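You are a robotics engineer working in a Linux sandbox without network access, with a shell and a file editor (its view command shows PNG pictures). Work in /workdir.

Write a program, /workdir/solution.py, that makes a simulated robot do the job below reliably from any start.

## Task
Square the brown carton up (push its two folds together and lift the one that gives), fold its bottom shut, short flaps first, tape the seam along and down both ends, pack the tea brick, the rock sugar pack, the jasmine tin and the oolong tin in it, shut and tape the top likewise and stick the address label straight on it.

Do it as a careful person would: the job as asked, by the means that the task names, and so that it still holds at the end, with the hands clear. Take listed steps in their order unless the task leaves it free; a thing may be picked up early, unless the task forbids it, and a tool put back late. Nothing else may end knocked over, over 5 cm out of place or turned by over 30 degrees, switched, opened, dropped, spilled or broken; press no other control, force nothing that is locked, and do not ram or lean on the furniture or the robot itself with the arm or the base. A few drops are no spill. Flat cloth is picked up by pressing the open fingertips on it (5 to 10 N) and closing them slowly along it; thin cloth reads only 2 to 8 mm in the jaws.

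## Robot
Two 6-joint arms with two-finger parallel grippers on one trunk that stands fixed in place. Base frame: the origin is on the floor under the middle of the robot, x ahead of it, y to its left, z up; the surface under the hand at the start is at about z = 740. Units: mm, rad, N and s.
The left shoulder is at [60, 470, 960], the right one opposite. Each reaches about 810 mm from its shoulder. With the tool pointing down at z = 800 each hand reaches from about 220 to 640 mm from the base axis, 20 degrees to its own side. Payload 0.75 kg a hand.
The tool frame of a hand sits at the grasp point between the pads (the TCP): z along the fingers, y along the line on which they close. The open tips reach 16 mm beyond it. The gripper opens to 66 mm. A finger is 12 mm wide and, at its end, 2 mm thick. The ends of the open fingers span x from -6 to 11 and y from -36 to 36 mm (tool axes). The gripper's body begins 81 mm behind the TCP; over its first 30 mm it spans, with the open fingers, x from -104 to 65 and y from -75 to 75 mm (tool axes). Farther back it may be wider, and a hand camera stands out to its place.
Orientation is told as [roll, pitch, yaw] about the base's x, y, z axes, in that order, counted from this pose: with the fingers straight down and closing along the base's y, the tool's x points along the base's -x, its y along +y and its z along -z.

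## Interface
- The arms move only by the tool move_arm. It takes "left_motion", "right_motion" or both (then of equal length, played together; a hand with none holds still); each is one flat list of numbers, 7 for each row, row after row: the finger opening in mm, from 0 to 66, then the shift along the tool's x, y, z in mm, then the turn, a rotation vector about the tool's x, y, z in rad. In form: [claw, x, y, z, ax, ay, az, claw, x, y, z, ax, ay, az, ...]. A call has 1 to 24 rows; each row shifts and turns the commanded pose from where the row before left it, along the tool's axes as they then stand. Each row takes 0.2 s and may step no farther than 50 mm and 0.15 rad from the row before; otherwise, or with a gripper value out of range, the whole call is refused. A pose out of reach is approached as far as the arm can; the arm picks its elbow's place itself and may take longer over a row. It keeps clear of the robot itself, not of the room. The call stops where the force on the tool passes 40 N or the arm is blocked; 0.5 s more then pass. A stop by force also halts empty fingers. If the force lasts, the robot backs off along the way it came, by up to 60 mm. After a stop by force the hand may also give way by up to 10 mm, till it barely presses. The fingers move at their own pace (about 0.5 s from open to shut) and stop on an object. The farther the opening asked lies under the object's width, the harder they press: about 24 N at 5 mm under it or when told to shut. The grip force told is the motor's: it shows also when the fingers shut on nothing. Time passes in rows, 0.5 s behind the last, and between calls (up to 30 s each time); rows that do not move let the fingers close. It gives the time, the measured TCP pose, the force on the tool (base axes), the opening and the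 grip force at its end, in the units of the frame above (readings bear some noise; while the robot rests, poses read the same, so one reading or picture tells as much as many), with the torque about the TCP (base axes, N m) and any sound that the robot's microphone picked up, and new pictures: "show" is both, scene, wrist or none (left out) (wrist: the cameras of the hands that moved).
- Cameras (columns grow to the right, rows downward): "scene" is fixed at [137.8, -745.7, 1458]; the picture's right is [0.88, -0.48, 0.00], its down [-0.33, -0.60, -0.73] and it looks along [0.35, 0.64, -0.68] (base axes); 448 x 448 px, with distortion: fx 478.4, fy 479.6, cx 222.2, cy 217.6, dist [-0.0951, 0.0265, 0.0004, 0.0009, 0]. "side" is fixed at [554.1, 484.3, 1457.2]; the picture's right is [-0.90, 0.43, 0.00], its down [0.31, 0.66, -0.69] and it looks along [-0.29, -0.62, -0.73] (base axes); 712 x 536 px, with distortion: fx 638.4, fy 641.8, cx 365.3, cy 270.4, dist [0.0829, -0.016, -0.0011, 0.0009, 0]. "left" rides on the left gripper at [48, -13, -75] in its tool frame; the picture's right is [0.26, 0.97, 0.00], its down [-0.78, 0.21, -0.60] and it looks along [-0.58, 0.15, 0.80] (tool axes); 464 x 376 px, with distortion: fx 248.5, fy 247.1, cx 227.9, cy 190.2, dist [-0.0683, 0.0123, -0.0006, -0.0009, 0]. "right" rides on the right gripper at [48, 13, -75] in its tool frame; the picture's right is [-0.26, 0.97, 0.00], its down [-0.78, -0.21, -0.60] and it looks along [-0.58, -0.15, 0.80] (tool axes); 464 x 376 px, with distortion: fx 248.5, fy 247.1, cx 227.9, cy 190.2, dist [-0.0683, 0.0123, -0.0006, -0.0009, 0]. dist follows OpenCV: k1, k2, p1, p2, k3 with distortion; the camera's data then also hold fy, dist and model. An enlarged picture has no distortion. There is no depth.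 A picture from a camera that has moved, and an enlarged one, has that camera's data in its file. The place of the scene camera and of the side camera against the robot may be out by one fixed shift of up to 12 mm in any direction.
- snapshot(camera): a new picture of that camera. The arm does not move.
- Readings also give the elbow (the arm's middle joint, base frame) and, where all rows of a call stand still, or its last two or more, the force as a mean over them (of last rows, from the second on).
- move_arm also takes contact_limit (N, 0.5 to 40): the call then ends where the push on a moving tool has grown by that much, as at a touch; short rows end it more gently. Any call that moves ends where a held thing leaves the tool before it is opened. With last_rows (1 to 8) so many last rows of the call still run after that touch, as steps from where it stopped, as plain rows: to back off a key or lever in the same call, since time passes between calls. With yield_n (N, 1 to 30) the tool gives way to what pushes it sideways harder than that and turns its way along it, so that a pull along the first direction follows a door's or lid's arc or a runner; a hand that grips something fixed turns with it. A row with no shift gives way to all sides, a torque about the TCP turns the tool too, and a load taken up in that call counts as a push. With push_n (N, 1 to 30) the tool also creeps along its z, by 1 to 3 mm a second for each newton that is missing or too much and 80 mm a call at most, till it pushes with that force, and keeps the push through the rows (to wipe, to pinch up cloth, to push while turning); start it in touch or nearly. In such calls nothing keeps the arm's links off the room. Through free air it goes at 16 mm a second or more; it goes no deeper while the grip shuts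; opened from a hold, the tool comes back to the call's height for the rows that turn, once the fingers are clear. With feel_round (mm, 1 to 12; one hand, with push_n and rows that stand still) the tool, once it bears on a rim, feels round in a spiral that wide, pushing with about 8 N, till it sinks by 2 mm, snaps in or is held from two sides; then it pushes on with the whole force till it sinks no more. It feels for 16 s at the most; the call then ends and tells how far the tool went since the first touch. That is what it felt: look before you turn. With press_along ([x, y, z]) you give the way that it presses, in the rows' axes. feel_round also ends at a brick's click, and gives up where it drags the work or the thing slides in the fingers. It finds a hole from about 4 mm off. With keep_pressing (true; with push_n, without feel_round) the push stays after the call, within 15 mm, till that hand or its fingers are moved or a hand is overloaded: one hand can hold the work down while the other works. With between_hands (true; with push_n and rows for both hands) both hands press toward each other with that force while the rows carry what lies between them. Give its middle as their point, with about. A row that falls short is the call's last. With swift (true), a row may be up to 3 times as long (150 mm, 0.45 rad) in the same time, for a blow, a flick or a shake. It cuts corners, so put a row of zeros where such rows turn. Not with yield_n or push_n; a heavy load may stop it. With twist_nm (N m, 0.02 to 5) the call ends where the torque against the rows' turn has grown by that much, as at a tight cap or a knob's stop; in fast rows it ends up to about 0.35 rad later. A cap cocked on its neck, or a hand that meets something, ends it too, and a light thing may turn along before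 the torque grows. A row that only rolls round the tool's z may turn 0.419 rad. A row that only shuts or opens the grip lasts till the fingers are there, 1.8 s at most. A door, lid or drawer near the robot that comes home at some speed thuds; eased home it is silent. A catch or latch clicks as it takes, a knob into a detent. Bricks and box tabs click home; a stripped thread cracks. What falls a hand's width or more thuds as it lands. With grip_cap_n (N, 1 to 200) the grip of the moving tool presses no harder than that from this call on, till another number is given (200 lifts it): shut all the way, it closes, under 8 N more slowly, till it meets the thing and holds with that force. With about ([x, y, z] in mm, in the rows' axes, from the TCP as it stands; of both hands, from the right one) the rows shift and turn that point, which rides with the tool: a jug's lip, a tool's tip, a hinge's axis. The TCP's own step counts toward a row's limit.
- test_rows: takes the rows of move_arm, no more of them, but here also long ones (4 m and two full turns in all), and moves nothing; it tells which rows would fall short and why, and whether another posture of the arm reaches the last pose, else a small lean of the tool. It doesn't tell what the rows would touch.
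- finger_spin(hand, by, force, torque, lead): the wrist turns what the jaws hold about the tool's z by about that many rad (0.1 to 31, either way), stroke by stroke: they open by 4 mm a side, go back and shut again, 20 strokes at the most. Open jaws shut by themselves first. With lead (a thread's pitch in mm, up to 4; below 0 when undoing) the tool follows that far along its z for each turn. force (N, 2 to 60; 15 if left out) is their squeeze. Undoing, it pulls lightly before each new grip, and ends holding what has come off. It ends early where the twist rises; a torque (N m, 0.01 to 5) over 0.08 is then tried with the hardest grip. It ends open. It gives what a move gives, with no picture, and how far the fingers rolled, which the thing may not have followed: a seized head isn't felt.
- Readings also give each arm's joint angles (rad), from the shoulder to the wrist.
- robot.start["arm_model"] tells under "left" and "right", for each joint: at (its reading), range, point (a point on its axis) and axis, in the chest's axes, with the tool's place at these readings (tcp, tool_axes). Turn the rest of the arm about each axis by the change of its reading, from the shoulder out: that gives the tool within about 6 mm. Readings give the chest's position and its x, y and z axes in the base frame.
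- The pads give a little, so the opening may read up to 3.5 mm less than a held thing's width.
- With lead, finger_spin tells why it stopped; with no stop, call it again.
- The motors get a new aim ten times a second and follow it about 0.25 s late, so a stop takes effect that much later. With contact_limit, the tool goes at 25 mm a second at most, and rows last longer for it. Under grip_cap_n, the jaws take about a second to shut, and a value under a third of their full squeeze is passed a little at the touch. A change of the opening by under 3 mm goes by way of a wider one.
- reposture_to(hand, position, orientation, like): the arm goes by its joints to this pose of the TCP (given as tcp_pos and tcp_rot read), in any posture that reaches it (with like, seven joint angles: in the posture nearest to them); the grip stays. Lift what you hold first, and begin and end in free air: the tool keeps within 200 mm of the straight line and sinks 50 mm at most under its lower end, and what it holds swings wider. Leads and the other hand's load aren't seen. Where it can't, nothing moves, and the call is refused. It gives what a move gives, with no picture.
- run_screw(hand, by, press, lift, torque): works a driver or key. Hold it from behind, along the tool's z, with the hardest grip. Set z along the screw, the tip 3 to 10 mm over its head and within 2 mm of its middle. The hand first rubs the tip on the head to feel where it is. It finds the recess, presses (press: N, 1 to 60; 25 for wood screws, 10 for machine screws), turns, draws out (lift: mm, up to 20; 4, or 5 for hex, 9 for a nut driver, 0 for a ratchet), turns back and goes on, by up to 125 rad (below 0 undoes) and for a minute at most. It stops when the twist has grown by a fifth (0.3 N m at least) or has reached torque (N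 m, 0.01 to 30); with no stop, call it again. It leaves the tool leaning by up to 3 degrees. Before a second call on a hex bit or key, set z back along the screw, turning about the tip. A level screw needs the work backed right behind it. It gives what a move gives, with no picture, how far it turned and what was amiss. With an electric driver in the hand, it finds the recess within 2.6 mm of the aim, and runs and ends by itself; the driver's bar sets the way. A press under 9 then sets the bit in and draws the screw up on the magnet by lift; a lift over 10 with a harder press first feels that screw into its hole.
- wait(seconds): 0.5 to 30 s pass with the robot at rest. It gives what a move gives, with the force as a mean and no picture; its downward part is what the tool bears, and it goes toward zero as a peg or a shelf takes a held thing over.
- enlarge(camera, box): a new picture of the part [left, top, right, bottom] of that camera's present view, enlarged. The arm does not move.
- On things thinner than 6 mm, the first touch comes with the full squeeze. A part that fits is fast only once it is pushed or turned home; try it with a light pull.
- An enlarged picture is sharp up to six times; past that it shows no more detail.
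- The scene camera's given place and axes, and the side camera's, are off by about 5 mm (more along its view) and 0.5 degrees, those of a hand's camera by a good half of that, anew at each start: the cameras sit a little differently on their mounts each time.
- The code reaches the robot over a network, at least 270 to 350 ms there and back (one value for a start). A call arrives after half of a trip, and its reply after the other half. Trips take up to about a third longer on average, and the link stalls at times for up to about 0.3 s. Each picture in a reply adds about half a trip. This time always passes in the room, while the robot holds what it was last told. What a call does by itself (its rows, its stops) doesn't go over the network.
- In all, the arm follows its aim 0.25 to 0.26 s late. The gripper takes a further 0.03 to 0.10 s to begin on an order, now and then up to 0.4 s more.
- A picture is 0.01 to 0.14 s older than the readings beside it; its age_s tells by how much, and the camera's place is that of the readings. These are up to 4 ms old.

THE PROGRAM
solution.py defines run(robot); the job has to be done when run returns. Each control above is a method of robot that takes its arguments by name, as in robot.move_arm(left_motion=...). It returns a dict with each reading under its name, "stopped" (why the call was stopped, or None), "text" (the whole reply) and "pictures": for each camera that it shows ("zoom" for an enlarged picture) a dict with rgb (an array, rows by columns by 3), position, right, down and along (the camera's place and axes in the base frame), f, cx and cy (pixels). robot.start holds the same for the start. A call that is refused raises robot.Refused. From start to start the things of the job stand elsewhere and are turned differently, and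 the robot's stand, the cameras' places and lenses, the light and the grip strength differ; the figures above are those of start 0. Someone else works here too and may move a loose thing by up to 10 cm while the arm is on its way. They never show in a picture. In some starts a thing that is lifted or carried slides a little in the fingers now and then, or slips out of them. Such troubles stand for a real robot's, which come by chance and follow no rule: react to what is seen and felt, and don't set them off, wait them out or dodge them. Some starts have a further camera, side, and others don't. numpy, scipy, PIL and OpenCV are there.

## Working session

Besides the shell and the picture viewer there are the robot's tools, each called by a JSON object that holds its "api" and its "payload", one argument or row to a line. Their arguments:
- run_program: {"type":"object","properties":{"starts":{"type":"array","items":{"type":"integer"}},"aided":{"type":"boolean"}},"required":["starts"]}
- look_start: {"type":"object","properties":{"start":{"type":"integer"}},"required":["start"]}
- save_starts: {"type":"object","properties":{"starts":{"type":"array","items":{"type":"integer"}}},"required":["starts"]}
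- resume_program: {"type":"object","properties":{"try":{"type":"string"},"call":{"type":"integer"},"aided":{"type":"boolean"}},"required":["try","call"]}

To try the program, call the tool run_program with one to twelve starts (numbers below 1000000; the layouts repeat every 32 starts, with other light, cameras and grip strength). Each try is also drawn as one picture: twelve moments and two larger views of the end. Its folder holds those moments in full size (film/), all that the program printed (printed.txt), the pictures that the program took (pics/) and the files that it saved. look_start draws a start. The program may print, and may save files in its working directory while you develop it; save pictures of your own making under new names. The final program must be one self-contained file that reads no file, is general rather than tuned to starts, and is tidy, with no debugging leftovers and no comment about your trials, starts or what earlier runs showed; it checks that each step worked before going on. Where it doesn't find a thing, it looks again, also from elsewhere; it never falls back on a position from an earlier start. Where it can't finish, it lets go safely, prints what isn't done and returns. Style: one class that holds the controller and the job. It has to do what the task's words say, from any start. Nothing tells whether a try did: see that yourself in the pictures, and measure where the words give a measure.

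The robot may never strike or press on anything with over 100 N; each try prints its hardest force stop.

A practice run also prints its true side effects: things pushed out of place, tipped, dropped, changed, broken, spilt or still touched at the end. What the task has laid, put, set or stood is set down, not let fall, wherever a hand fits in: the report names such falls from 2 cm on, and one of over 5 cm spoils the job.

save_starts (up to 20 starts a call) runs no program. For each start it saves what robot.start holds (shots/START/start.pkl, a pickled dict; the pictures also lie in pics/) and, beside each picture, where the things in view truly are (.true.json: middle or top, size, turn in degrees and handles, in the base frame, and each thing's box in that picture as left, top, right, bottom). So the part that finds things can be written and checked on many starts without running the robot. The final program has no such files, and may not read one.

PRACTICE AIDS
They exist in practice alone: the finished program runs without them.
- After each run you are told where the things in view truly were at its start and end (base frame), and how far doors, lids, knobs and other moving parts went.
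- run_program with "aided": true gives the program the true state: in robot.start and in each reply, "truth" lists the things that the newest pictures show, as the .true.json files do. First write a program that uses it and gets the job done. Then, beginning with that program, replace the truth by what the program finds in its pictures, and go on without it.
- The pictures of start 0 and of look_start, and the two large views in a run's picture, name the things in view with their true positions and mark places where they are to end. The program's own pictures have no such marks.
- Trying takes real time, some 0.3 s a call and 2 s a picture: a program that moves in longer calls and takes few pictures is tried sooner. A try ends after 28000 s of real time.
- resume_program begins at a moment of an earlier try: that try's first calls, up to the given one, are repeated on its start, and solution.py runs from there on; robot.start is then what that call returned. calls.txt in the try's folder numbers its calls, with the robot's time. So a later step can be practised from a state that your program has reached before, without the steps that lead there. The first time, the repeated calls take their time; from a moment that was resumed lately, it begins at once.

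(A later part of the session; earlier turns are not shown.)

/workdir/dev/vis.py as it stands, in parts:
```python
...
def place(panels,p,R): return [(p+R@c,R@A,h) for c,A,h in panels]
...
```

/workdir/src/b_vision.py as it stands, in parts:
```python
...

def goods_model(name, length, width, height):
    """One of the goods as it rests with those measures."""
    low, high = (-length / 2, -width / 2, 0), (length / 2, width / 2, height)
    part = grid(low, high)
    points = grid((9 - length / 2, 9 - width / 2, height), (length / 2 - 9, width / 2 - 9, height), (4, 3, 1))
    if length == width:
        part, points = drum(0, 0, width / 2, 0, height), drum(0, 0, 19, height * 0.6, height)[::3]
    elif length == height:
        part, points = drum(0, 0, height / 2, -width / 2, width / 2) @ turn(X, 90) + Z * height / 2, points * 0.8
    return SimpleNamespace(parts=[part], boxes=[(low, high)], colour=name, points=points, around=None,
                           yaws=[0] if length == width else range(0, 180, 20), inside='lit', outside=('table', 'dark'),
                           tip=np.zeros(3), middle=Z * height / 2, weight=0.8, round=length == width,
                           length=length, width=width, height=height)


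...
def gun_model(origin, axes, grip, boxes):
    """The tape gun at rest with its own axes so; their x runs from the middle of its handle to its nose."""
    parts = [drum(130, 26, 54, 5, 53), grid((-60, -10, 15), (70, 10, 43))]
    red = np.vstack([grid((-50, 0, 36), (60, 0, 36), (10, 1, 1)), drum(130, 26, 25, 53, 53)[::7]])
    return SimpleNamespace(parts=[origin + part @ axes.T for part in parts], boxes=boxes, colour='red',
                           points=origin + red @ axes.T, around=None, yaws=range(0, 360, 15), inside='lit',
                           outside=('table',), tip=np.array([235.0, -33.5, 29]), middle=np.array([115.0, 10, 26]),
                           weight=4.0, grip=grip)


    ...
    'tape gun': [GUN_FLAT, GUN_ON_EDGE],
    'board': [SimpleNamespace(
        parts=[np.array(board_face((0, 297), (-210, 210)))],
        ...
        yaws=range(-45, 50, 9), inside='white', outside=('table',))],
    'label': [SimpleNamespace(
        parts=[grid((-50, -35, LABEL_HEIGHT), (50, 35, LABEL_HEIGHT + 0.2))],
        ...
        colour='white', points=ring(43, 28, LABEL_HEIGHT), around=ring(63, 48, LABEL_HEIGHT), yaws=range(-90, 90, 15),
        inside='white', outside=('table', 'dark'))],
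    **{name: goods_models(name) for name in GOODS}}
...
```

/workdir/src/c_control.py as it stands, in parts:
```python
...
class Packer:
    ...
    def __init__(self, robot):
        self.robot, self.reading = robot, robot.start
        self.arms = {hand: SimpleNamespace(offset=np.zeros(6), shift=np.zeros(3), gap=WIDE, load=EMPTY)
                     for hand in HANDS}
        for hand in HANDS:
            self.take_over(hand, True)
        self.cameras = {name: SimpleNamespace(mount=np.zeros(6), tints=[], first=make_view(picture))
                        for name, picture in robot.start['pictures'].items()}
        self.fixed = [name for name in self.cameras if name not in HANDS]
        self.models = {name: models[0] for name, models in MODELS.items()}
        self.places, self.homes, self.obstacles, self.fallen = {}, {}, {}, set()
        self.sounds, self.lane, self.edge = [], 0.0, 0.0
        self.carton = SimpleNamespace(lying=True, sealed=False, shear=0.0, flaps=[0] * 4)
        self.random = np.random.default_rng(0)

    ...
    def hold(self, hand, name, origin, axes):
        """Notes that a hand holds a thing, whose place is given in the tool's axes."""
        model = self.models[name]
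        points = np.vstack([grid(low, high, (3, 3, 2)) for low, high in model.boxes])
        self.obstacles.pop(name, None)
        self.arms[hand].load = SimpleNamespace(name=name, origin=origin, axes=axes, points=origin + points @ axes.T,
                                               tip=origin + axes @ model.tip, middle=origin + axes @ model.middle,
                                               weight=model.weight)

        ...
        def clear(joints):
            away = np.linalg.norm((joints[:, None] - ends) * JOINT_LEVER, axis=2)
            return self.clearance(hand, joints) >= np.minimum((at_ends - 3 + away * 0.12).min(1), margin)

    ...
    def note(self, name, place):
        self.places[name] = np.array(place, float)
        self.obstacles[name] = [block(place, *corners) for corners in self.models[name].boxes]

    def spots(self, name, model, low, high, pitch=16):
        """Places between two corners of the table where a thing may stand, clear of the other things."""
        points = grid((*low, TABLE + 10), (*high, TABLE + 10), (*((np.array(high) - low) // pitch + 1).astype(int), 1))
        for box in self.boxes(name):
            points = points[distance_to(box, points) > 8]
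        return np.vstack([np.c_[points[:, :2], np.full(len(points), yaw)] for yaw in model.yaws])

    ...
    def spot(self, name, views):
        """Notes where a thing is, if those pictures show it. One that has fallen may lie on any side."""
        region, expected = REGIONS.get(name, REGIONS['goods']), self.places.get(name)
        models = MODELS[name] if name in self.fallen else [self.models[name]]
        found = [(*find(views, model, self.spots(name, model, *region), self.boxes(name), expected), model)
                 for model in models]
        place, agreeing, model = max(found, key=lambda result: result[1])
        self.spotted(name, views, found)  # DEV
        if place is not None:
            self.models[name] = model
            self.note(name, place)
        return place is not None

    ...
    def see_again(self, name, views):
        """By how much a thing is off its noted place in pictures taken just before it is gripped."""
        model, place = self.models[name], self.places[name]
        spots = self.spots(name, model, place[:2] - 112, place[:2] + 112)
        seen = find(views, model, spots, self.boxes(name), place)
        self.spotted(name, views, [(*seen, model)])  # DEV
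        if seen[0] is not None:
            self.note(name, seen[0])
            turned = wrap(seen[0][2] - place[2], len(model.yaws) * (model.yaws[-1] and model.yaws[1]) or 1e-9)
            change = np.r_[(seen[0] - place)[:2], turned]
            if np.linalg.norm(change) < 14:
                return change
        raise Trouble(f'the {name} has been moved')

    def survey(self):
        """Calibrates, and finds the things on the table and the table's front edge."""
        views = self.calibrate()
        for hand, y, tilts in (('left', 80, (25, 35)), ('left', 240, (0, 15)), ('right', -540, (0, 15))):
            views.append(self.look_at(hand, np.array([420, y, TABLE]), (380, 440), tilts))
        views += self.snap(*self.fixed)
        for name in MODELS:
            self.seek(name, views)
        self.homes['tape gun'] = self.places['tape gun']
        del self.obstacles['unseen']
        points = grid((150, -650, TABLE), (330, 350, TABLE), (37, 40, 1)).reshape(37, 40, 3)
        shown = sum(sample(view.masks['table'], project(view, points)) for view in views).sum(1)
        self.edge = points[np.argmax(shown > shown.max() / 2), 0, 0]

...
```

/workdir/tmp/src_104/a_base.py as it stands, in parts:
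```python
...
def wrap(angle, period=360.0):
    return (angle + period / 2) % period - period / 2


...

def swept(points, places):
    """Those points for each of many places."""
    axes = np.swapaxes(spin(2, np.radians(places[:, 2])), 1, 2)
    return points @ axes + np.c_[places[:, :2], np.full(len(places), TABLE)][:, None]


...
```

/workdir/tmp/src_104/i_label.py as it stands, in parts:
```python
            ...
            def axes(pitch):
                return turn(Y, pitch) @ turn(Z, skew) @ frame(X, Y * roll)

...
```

```bash
cd /workdir; for s in 14 16; do echo == $s; grep -n "aim\|Once\|taped\|seat\|==== [5-9]\|!!" runs/102_start$s/log.txt | sed 's/handle err \[[^]]*\]//; s/heard: //; s/\.\]/]/g; s/\. / /g; s/  */ /g' | cut -c1-150 | sed -n 1,48p; done
```

```text
== 14
73:==== 5 taping the bottom
74:160 seat [-3.5 2.2 0.4 -0.1] 0.87 21.8 19.8
75:165 seat [-2.1 2.1 -5.4 -0.2] 0.89 21.8 19.9
78:179 aim [-125 -0 -47] at [-122 -0 -44] F [-8 -4 -7] phi 230 ['rip'] box 5 -3 -0
79:180 aim [-125 -0 -31] at [-116 3 -33] F [-2 -1 -7] phi 228 box 6 -4 1
80:181 aim [-125 -0 -31] at [-110 2 -29] F [-5 -2 -7] phi 227 box 12 -5 2
81:182 aim [-125 -0 -14] at [-108 3 -13] F [ 0 -0 -7] phi 226 box 12 -5 2
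82:183 aim [-125 -0 -14] at [-108 2 -12] F [-7 -2 -7] phi 226 box 12 -5 2
83:184 aim [-107 0 16] at [-110 1 12] F [-3 -6 -4] phi 202 box 12 -5 2
84:185 aim [-103 0 12] at [-114 2 10] F [-6 -3 3] phi 194 ['d: snap, rip'] box 12 -5 2
85:186 aim [-88 -0 16] at [-90 0 17] F [-2 -5 -2] phi 187 box 12 -5 2
86:187 aim [-65 0 12] at [-73 3 10] F [-2 -3 4] phi 187 ['rip'] box 12 -5 2
87:188 aim [-10 -0 12] at [-20 -2 14] F [-2 4 5] phi 183 ['rd: rip, rip'] box 12 -5 2
88:196 aim [108 -0 12] at [93 -4 16] F [-4 3 5] phi 167 ['ip, rip, rip'] box 12 -5 2
89:198 aim [131 -0 -15] at [130 2 -8] F [-5 3 -1] phi 99 box 12 -5 2
90:203 aim [125 0 -15] at [119 -1 -11] F [10 -3 -7] phi 107 ['rip'] box 12 -5 2
91:204 aim [125 -0 -32] at [116 -1 -28] F [ 3 2 -1] phi 109 box 12 -6 2
92:205 aim [125 -0 -32] at [ 98 -4 -29] F [ 2 -0 -3] phi 108 box -5 -39 18
93:206 aim [125 -0 -49] at [100 -3 -46] F [-1 -1 -1] phi 111 box -3 -39 19
94:207 aim [125 0 -49] at [ 96 -3 -46] F [ 4 -2 -3] phi 110 box -5 -40 19
95:208 aim [137 -0 -47] at [135 1 -49] F [ 0 -0 -7] phi 116 box -7 -42 19
96:209 aim [213 -0 60] at [210 0 59] F [ 2 -1 -7] phi 160 ['snap'] box -7 -42 19
97:Once more, as the tape broke off.
98:213 seat [ 0.1 1.3 -4.5 2.3] 0.9 22.1 20.2
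99:214 seat [-0.3 1.2 -4.6 2.2] 0.9 22.1 20.2
102:228 aim [-125 -0 -47] at [-119 -1 -42] F [-11 -5 -7] phi 228 box 3 -3 0
103:229 aim [-125 -0 -47] at [-110 -3 -39] F [-10 -4 -7] phi 223 box 3 -3 0
104:230 aim [-125 0 -31] at [-109 -3 -28] F [-2 0 -8] phi 224 box 3 -3 0
105:231 aim [-125 0 -31] at [-109 -2 -28] F [-10 -4 -7] phi 224 box 3 -3 0
106:232 aim [-125 0 -14] at [-108 -2 -13] F [-6 -4 -7] phi 222 box 3 -3 0
107:233 aim [-125 0 -14] at [-108 -1 -14] F [-10 -2 -7] phi 222 box 3 -3 0
108:234 aim [-107 -0 16] at [-110 2 16] F [-7 -3 -4] phi 199 box 3 -3 0
109:235 aim [-103 -0 12] at [-114 4 12] F [-7 -3 2] phi 190 box 3 -3 0
110:236 aim [-88 0 16] at [-89 1 18] F [-5 -5 -3] phi 184 box 3 -3 0
111:237 aim [-65 -0 12] at [-71 3 15] F [-4 -2 5] phi 181 ['rip'] box 3 -3 0
112:238 aim [-10 -0 12] at [-16 3 15] F [-5 -3 5] phi 176 ['rd: rip, rip'] box 3 -3 0
113:242 aim [108 -0 12] at [97 4 17] F [-3 -1 6] phi 163 ['ip, rip, rip'] box 3 -1 0
114:244 aim [131 -0 -15] at [127 2 -8] F [-2 4 -2] phi 96 box 3 -1 0
115:247 aim [125 0 -15] at [124 -1 -12] F [ 8 -4 -8] phi 99 ['rip'] box 3 -1 0
116:248 aim [125 -0 -32] at [122 -1 -27] F [ 5 0 -1] phi 101 ['rip'] box 3 -1 0
117:249 aim [125 -0 -49] at [121 -0 -44] F [ 5 1 -1] phi 103 box 3 -1 0
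118:250 aim [125 0 -49] at [109 2 -44] F [ 5 -0 -2] phi 109 box -0 -5 3
119:251 aim [137 -0 -47] at [136 1 -49] F [ 0 0 -8] phi 114 box -8 -15 9
120:252 aim [213 -0 60] at [214 -1 58] F [ 1 -1 -6] phi 159 ['snap'] box -8 -15 9
121:255 seat [ 0.6 0.6 -4.9 3.7] 0.86 22.4 19.9
122:259 seat [ 1.9 4 -2.9 1 ] 0.81 21.8 20.1
125: taped [0 0 1 1 1 1 1 1 1 1 1 1 1 1 1]
126:293 seat [-1.3 0.3 1.3 0.3] 0.87 21.8 19.6
== 16
73:==== 5 taping the bottom
74:206 seat [-1.8 -0.2 -0.2 -0.5] 0.85 21.7 33.5
75:211 seat [-1 -0.3 -0.4 -1.1] 0.89 21.7 33.2
78:223 aim [-125 0 -47] at [-123 1 -44] F [-7 -4 -7] phi 233 ['rip'] box 10 2 1
79:224 aim [-125 -0 -31] at [-120 2 -28] F [-4 1 -8] phi 236 ['rip'] box 12 1 1
80:225 aim [-125 0 -14] at [-120 2 -11] F [-5 0 -9] phi 234 ['rip'] box 12 1 1
81:226 aim [-107 0 16] at [-107 3 15] F [-1 0 -8] phi 202 box 10 2 1
82:227 aim [-103 -0 12] at [-113 6 6] F [-5 -4 -1] phi 193 ['rip'] box 10 2 1
83:228 aim [-88 0 16] at [-90 2 19] F [-1 -0 -7] phi 188 box 10 2 1
84:229 aim [-65 0 12] at [-73 -0 17] F [-3 2 6] phi 183 ['rd: rip, rip'] box 10 2 1
85:230 aim [-10 0 12] at [-18 -2 18] F [-3 2 6] phi 180 ['rd: rip, rip'] box 10 2 1
86:236 aim [108 0 12] at [100 -3 19] F [-3 2 7] phi 169 ['ip, rip, rip'] box 9 1 1
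87:238 aim [131 0 -15] at [135 1 -8] F [-4 3 -2] phi 103 box 9 1 1
88:243 aim [125 0 -15] at [ 99 -10 -10] F [ 8 -4 -8] phi 104 box -17 -56 31
89:244 aim [125 0 -15] at [ 93 -10 -10] F [ 6 -2 -8] phi 103 box -19 -72 37
90:245 aim [125 0 -32] at [ 92 -10 -28] F [-3 4 -2] phi 103 box -19 -73 37
91:246 aim [125 0 -32] at [ 91 -10 -28] F [ 2 2 -3] phi 103 box -19 -73 37
92:247 aim [125 0 -49] at [ 93 -11 -44] F [ 1 -0 -2] phi 105 box -19 -73 37
93:248 aim [125 0 -49] at [ 91 -11 -44] F [ 3 0 -3] phi 105 box -20 -74 37
94:249 aim [137 -0 -47] at [121 -6 -47] F [-3 1 -5] phi 110 box -22 -73 37
95:250 aim [213 0 60] at [196 -10 57] F [ 0 -0 -6] phi 155 ['snap'] box -22 -73 37
96:Once more, as the tape broke off.
97:254 seat [9 0 1.8 0.9] 0.81 22.0 33.0
98:255 seat [ 9.2 -1.1 2.7 1 ] 0.83 22.0 33.0
101:Once more, as the arm stopped: stopped in row 1 (right hand): the force on the tool passed its limit at 40 N (the readings are from after the stop
102:270 seat [10.7 1.8 -2 -0.8] 0.81 21.7 32.7
103:271 seat [10.5 2.6 -2.6 -0.8] 0.8 21.7 32.7
106:Once more, as a pose is out of the right arm's reach.
107:284 seat [10.5 2.6 -2.4 -0.8] 0.88 21.7 32.8
108:285 seat [10.3 2.8 -2.5 -0.8] 0.88 21.7 32.8
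111:Once more, as the left hand is held up.
112:292 seat [10.5 2.4 -2 -0.6] 0.86 21.7 33.1
113:293 seat [10.6 2.5 -2.1 -0.5] 0.86 21.7 33.1
116:Once more, as a pose is out of the right arm's reach.
117:306 seat [10.2 1.6 -1.7 -0.5] 0.89 21.7 32.9
118:307 seat [10.3 1.8 -2 -0.5] 0.88 21.7 32.9
121:!! step 5 taping the bottom: the left hand is held up ['attempt', 'tape_once', 'press_flaps', 'settle']
```

```bash
cd /workdir; for s in 0 12 14 16 22 31 26; do echo == $s; grep "seen \[\|====" runs/102_start$s/log.txt | sed 's/.*seen \[\([^]]*\)\] agree/\1 ag/; s/  */ /g' | awk '/====/{printf "| %s: ",$2; next}{printf "(%d %d %d s%d) ",$1,$2,$3,$4}'; echo; done; sed -n 1,18p runs/102_start3/log.txt | cut -c1-200
```

```text
== 0
| 0: | 1: | 2: | 3: (363 -193 88 s-3) | 4: (386 -190 109 s-2) (391 -180 113 s0) | 5: (391 -179 113 s0) (421 -183 127 s0) | 6: (422 -184 127 s0) | 7: (406 -195 129 s0) | 8: (388 -206 110 s0) (389 -206 110 s0) (389 -205 110 s0) (389 -205 110 s0) (390 -205 110 s0) | 9: (390 -205 110 s0) (389 -205 110 s0) | 10: (390 -203 109 s0) (389 -203 110 s0) (388 -203 110 s0) | 11: (389 -204 110 s0) (389 -203 110 s0) | 12: 
== 12
| 0: | 1: | 2: | 3: (408 -108 104 s-2) | 4: (407 -176 110 s0) (405 -172 111 s0) | 5: (404 -173 111 s0) (408 -172 112 s0) | 6: (407 -173 112 s0) | 7: (404 -177 113 s0) | 8: (402 -204 110 s0) (402 -204 110 s0) (404 -202 109 s0) (404 -202 110 s0) (404 -201 109 s0) | 9: (404 -202 109 s0) (403 -202 109 s0) | 10: (403 -201 109 s0) (403 -201 109 s0) | 11: (403 -201 109 s0) (403 -201 109 s0) | 12: 
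== 14
| 0: | 1: | 2: | 3: (386 -226 87 s-2) | 4: (427 -228 109 s0) (440 -216 114 s0) | 5: (440 -217 114 s0) (480 -208 133 s0) (497 -206 142 s0) (497 -206 142 s0) (496 -207 142 s0) (497 -206 142 s0) (497 -206 142 s0) (497 -206 142 s0) 
== 16
| 0: | 1: | 2: | 3: (450 -124 98 s-3) | 4: (404 -179 110 s-1) (405 -170 110 s0) | 5: (404 -172 110 s0) (479 -167 147 s0) (480 -167 147 s0) (481 -167 147 s0) (480 -167 147 s0) (480 -167 147 s0) 
== 22
| 0: | 1: | 2: | 3: (347 -140 98 s-2) | 4: (406 -178 109 s-1) (402 -170 108 s0) | 5: (401 -170 108 s0) 
== 31
| 0: | 1: | 2: | 3: (352 -161 83 s-2) | 4: (406 -181 111 s-5) (403 -178 112 s0) | 5: (402 -180 112 s0) (454 -179 137 s0) | 6: (454 -180 136 s0) | 7: (448 -185 138 s0) | 8: (397 -201 111 s0) (397 -202 110 s0) (398 -200 111 s0) (399 -200 110 s0) (398 -200 111 s0) | 9: (398 -201 111 s0) (399 -201 110 s0) | 10: (398 -200 110 s0) (395 -192 111 s0) 
== 26
| 0: 
==== 0 finding the things
Once more, as the left camera cannot be brought to bear.
[0 call 67 t 255 cpu 28]
==== 1 fetching the far goods
[1 call 67 t 255 cpu 28]
==== 2 squaring the carton up
146 push l F[-1.  2. -1.] lag[ -9. -18.   9.] g0 r F[ 3. -1.  1.] lag[-10.  33.   3.] g0 
     (array([ 405., -131.,  745.]), -77.0, 2) LW=2
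147 lift l F[-0.  2. -1.] lag[ -9. -18.  10.] g0 r F[ 2. -1. -4.] lag[-15.  34.  -1.] g0 
     (array([ 405., -131.,  745.]), -76.0, 2) LW=2
149 40 l F[-2. -1. 10.] lag[-7. -5. -0.] g0 r F[-0. -0. -3.] lag[-4. 11.  1.] g0 
     (array([ 405., -132.,  742.]), -76.0, 0) LW=2
151 84 l F[ 4. -4. -0.] lag[-3. -1.  0.] g0 r F[-4. -1.  0.] lag[-10.   1. -19.] g0 
     (array([ 405., -132.,  742.]), -76.0, 0) LW=2
152 105 l F[ 4. -3.  0.] lag[ 1. -2. -1.] g0 r F[-4. -2.  0.] lag[ -1.  -9. -14.] g0 
     (array([ 405., -132.,  742.]), -76.0, 0) LW=2
154 137 l F[ 2. -2. -1.] lag[-0. -1. -2.] g0 r F[-4. -4.  1.] lag[ 3. -7. -7.] g0 
     (array([ 405., -132.,  742.]), -76.0, 0) LW=2
```

```bash
cd /workdir; python3 - <<'EOF'
import re
def sub(path, old, new, count=1):
    s = open(path).read()
    assert s.count(old) >= 1, (path, old[:60])
    open(path, 'w').write(s.replace(old, new) if count == 0 else s.replace(old, new, count))

b = 'src/b_vision.py'
sub(b, '''def goods_model(name, length, width, height):''', '''def thing(**looks):
    """The model of a thing: its convex parts, the boxes round it, its colour and points that show that colour."""
    return SimpleNamespace(**{'around': None, 'inside': 'lit', 'outside': ('table', 'dark'), 'round': False, **looks})


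def goods_model(name, length, width, height):''')
sub(b, '''    return SimpleNamespace(parts=[part], boxes=[(low, high)], colour=name, points=points, around=None,
                           yaws=[0] if length == width else range(0, 180, 20), inside='lit', outside=('table', 'dark'),
                           tip=np.zeros(3), middle=Z * height / 2, weight=0.8, round=length == width,
                           length=length, width=width, height=height)''',
'''    return thing(parts=[part], boxes=[(low, high)], colour=name, points=points, round=length == width,
                 yaws=[0] if length == width else range(0, 180, 20), tip=np.zeros(3), middle=Z * height / 2, weight=0.8,
                 length=length, width=width, height=height)''')
sub(b, '''    return SimpleNamespace(parts=[origin + part @ axes.T for part in parts], boxes=boxes, colour='red',
                           points=origin + red @ axes.T, around=None, yaws=range(0, 360, 15), inside='lit',
                           outside=('table',), tip=np.array([235.0, -33.5, 29]), middle=np.array([115.0, 10, 26]),
                           weight=4.0, grip=grip)''',
'''    return thing(parts=[origin + part @ axes.T for part in parts], boxes=boxes, colour='red', points=origin + red @ axes.T,
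                 yaws=range(0, 360, 15), outside=('table',), tip=np.array([235.0, -33.5, 29]),
                 middle=np.array([115.0, 10, 26]), weight=4.0, grip=grip)''')
sub(b, "'board': [SimpleNamespace(", "'board': [thing(")
sub(b, "'label': [SimpleNamespace(", "'label': [thing(")
sub(b, "inside='white', outside=('table', 'dark'))],", "inside='white')],")

c = 'src/c_control.py'
sub(c, '''            self.note(name, seen[0])
            turned = wrap(seen[0][2] - place[2], len(model.yaws) * (model.yaws[-1] and model.yaws[1]) or 1e-9)
            change = np.r_[(seen[0] - place)[:2], turned]
''', '''            self.note_seen(name, seen[0])
            change = np.r_[(seen[0] - place)[:2], 0 if model.round else wrap(seen[0][2] - place[2], 180)]
''')
sub(c, '''            self.models[name] = model
            self.note(name, place)
''', '''            self.models[name] = model
            self.note_seen(name, place)
''')
sub(c, '''    def spots(self, name, model''', '''    def note_seen(self, name, place):
        """A thing belongs where it is first seen, or where someone else has put it since."""
        if name not in self.homes or name not in self.fallen and apart(place, self.places[name], 30, 180):
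            self.homes[name] = place
        self.note(name, place)

    def spots(self, name, model''')
sub(c, '''        self.homes['tape gun'] = self.places['tape gun']
''', '''        self.fallen.clear()
''')
sub(c, '''        self.obstacles.pop(name, None)
        self.arms[hand].load = Simple''', '''        self.obstacles.pop(name, None)
        self.fallen.discard(name)
        self.arms[hand].load = Simple''')
sub(c, "self.sounds, self.lane, self.edge = [], 0.0, 0.0", "self.sounds, self.lane, self.edge = [], 4.0, 0.0")
sub('src/a_base.py', '''def swept(points, places):''', '''def way_to(place, goal):
    """The shift and the shorter turn from one place to another."""
    return np.r_[goal[:2] - place[:2], wrap(goal[2] - place[2])]


def apart(place, goal, distance, angle):
    change = way_to(place, goal)
    return np.linalg.norm(change[:2]) > distance or abs(change[2]) > angle


def swept(points, places):''')
EOF
cat tmp/off.py | head -60; grep -n "jump\|moved\|someone\|Someone" runs/102_start*/printed.txt | head; cat runs/102_start3/printed.txt | head -20; ls runs/102_start3 runs/102_start3/pics | head -30
```

```text
import sys,time,pickle,json,glob,os; sys.path.insert(0,'tmp')
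os.system('cat src/[a-x]_*.py > tmp/core.py')
from core import *
np.set_printoptions(precision=1,suppress=True,linewidth=200)
def load(n,s,tag):
    c,d,r,T=pickle.load(open(f'runs/{n:03d}_start{s}/st_{tag}.pkl','rb')); j=Packer.__new__(Packer); j.__dict__.update(d); j.reading=r; j.T=T; return j
def draw(v,shapes=(),z=1.0,gain=1.3):
    im=cv2.resize((v.rgb*gain).clip(0,255).astype(np.uint8),None,fx=z,fy=z,interpolation=cv2.INTER_CUBIC)
    for parts in shapes:
        for p in outline(v,parts)[1]: cv2.circle(im,tuple(((p+.5)*z*8-4).astype(int)),6,(0,255,0),-1,shift=3)
    return im
def sheet(ims,cols,out='tmp/o.png'):
    h,w=max(i.shape[0] for i in ims),max(i.shape[1] for i in ims); S=np.zeros((-(-len(ims)//cols)*h,cols*w,3),np.uint8)
    for k,i in enumerate(ims): S[k//cols*h:k//cols*h+i.shape[0],k%cols*w:k%cols*w+i.shape[1]]=i; cv2.putText(S,str(k),(k%cols*w+3,k//cols*h+14),0,.5,(255,255,0))
    cv2.imwrite(out,S[...,::-1])
def pic_view(j,path,s,flipped=False):
    from PIL import Image
    d=json.load(open(path[:-4]+'.json')); d['rgb']=np.array(Image.open(path).convert('RGB')); name=path.split('_')[-1][:-4]
    v=make_view(d); v.camera=name
    if name in HANDS:
        st=pickle.load(open(f'shots/{s%32}/start.pkl','rb')); A0=Rotation.from_euler('xyz',st[name+'_tcp_rot']).as_matrix()@DOWN; v0=make_view(st['pictures'][name])
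        A=v.told[1]@v0.told[1].T@A0; p=v.told[0]-A@A0.T@(v0.told[0]-st[name+'_tcp_pos'])
        v.tool=p,A; v.joints=inverse(name,p,A,flipped)[0]
    j.locate(v); v.warmth,v.masks=colour_masks(v.rgb,np.median(j.cameras[name].tints or [PLAIN_TINT],0)); return v
runs/102_start0/printed.txt:1:398 Once more, as the rock sugar pack has been moved.
runs/102_start0/printed.txt:2:407 Once more, as the rock sugar pack has been moved.
runs/102_start1/printed.txt:4:206 Once more, as the tape gun has been moved.
runs/102_start1/printed.txt:5:217 !! step 5 taping the bottom: the tape gun has been moved ['attempt', 'tape_once', 'take_gun']
runs/102_start31/printed.txt:3:607 Once more, as the tape gun has been moved.
36 Once more, as the left camera cannot be brought to bear.
163 Once more, as the carton does not look as it should.
169 Once more, as the carton does not look as it should.
175 Once more, as the carton does not look as it should.
181 !! step 3 standing it bottom up: the carton does not look as it should ['attempt', 'stand_up', 'see_carton']
runs/102_start3:
calls.txt
film
film.png
log.txt
pics
printed.txt
solution.py
st_0.pkl
st_1.pkl
st_2.pkl
st_fail.pkl

runs/102_start3/pics:
000_left.json
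000_left.png
000_right.json
000_right.png
000_scene.json
000_scene.png
000_side.json
000_side.png
004_scene.json
004_scene.png
005_right.json
005_right.png
006_left.json
006_left.png
007_side.json
007_side.png
```

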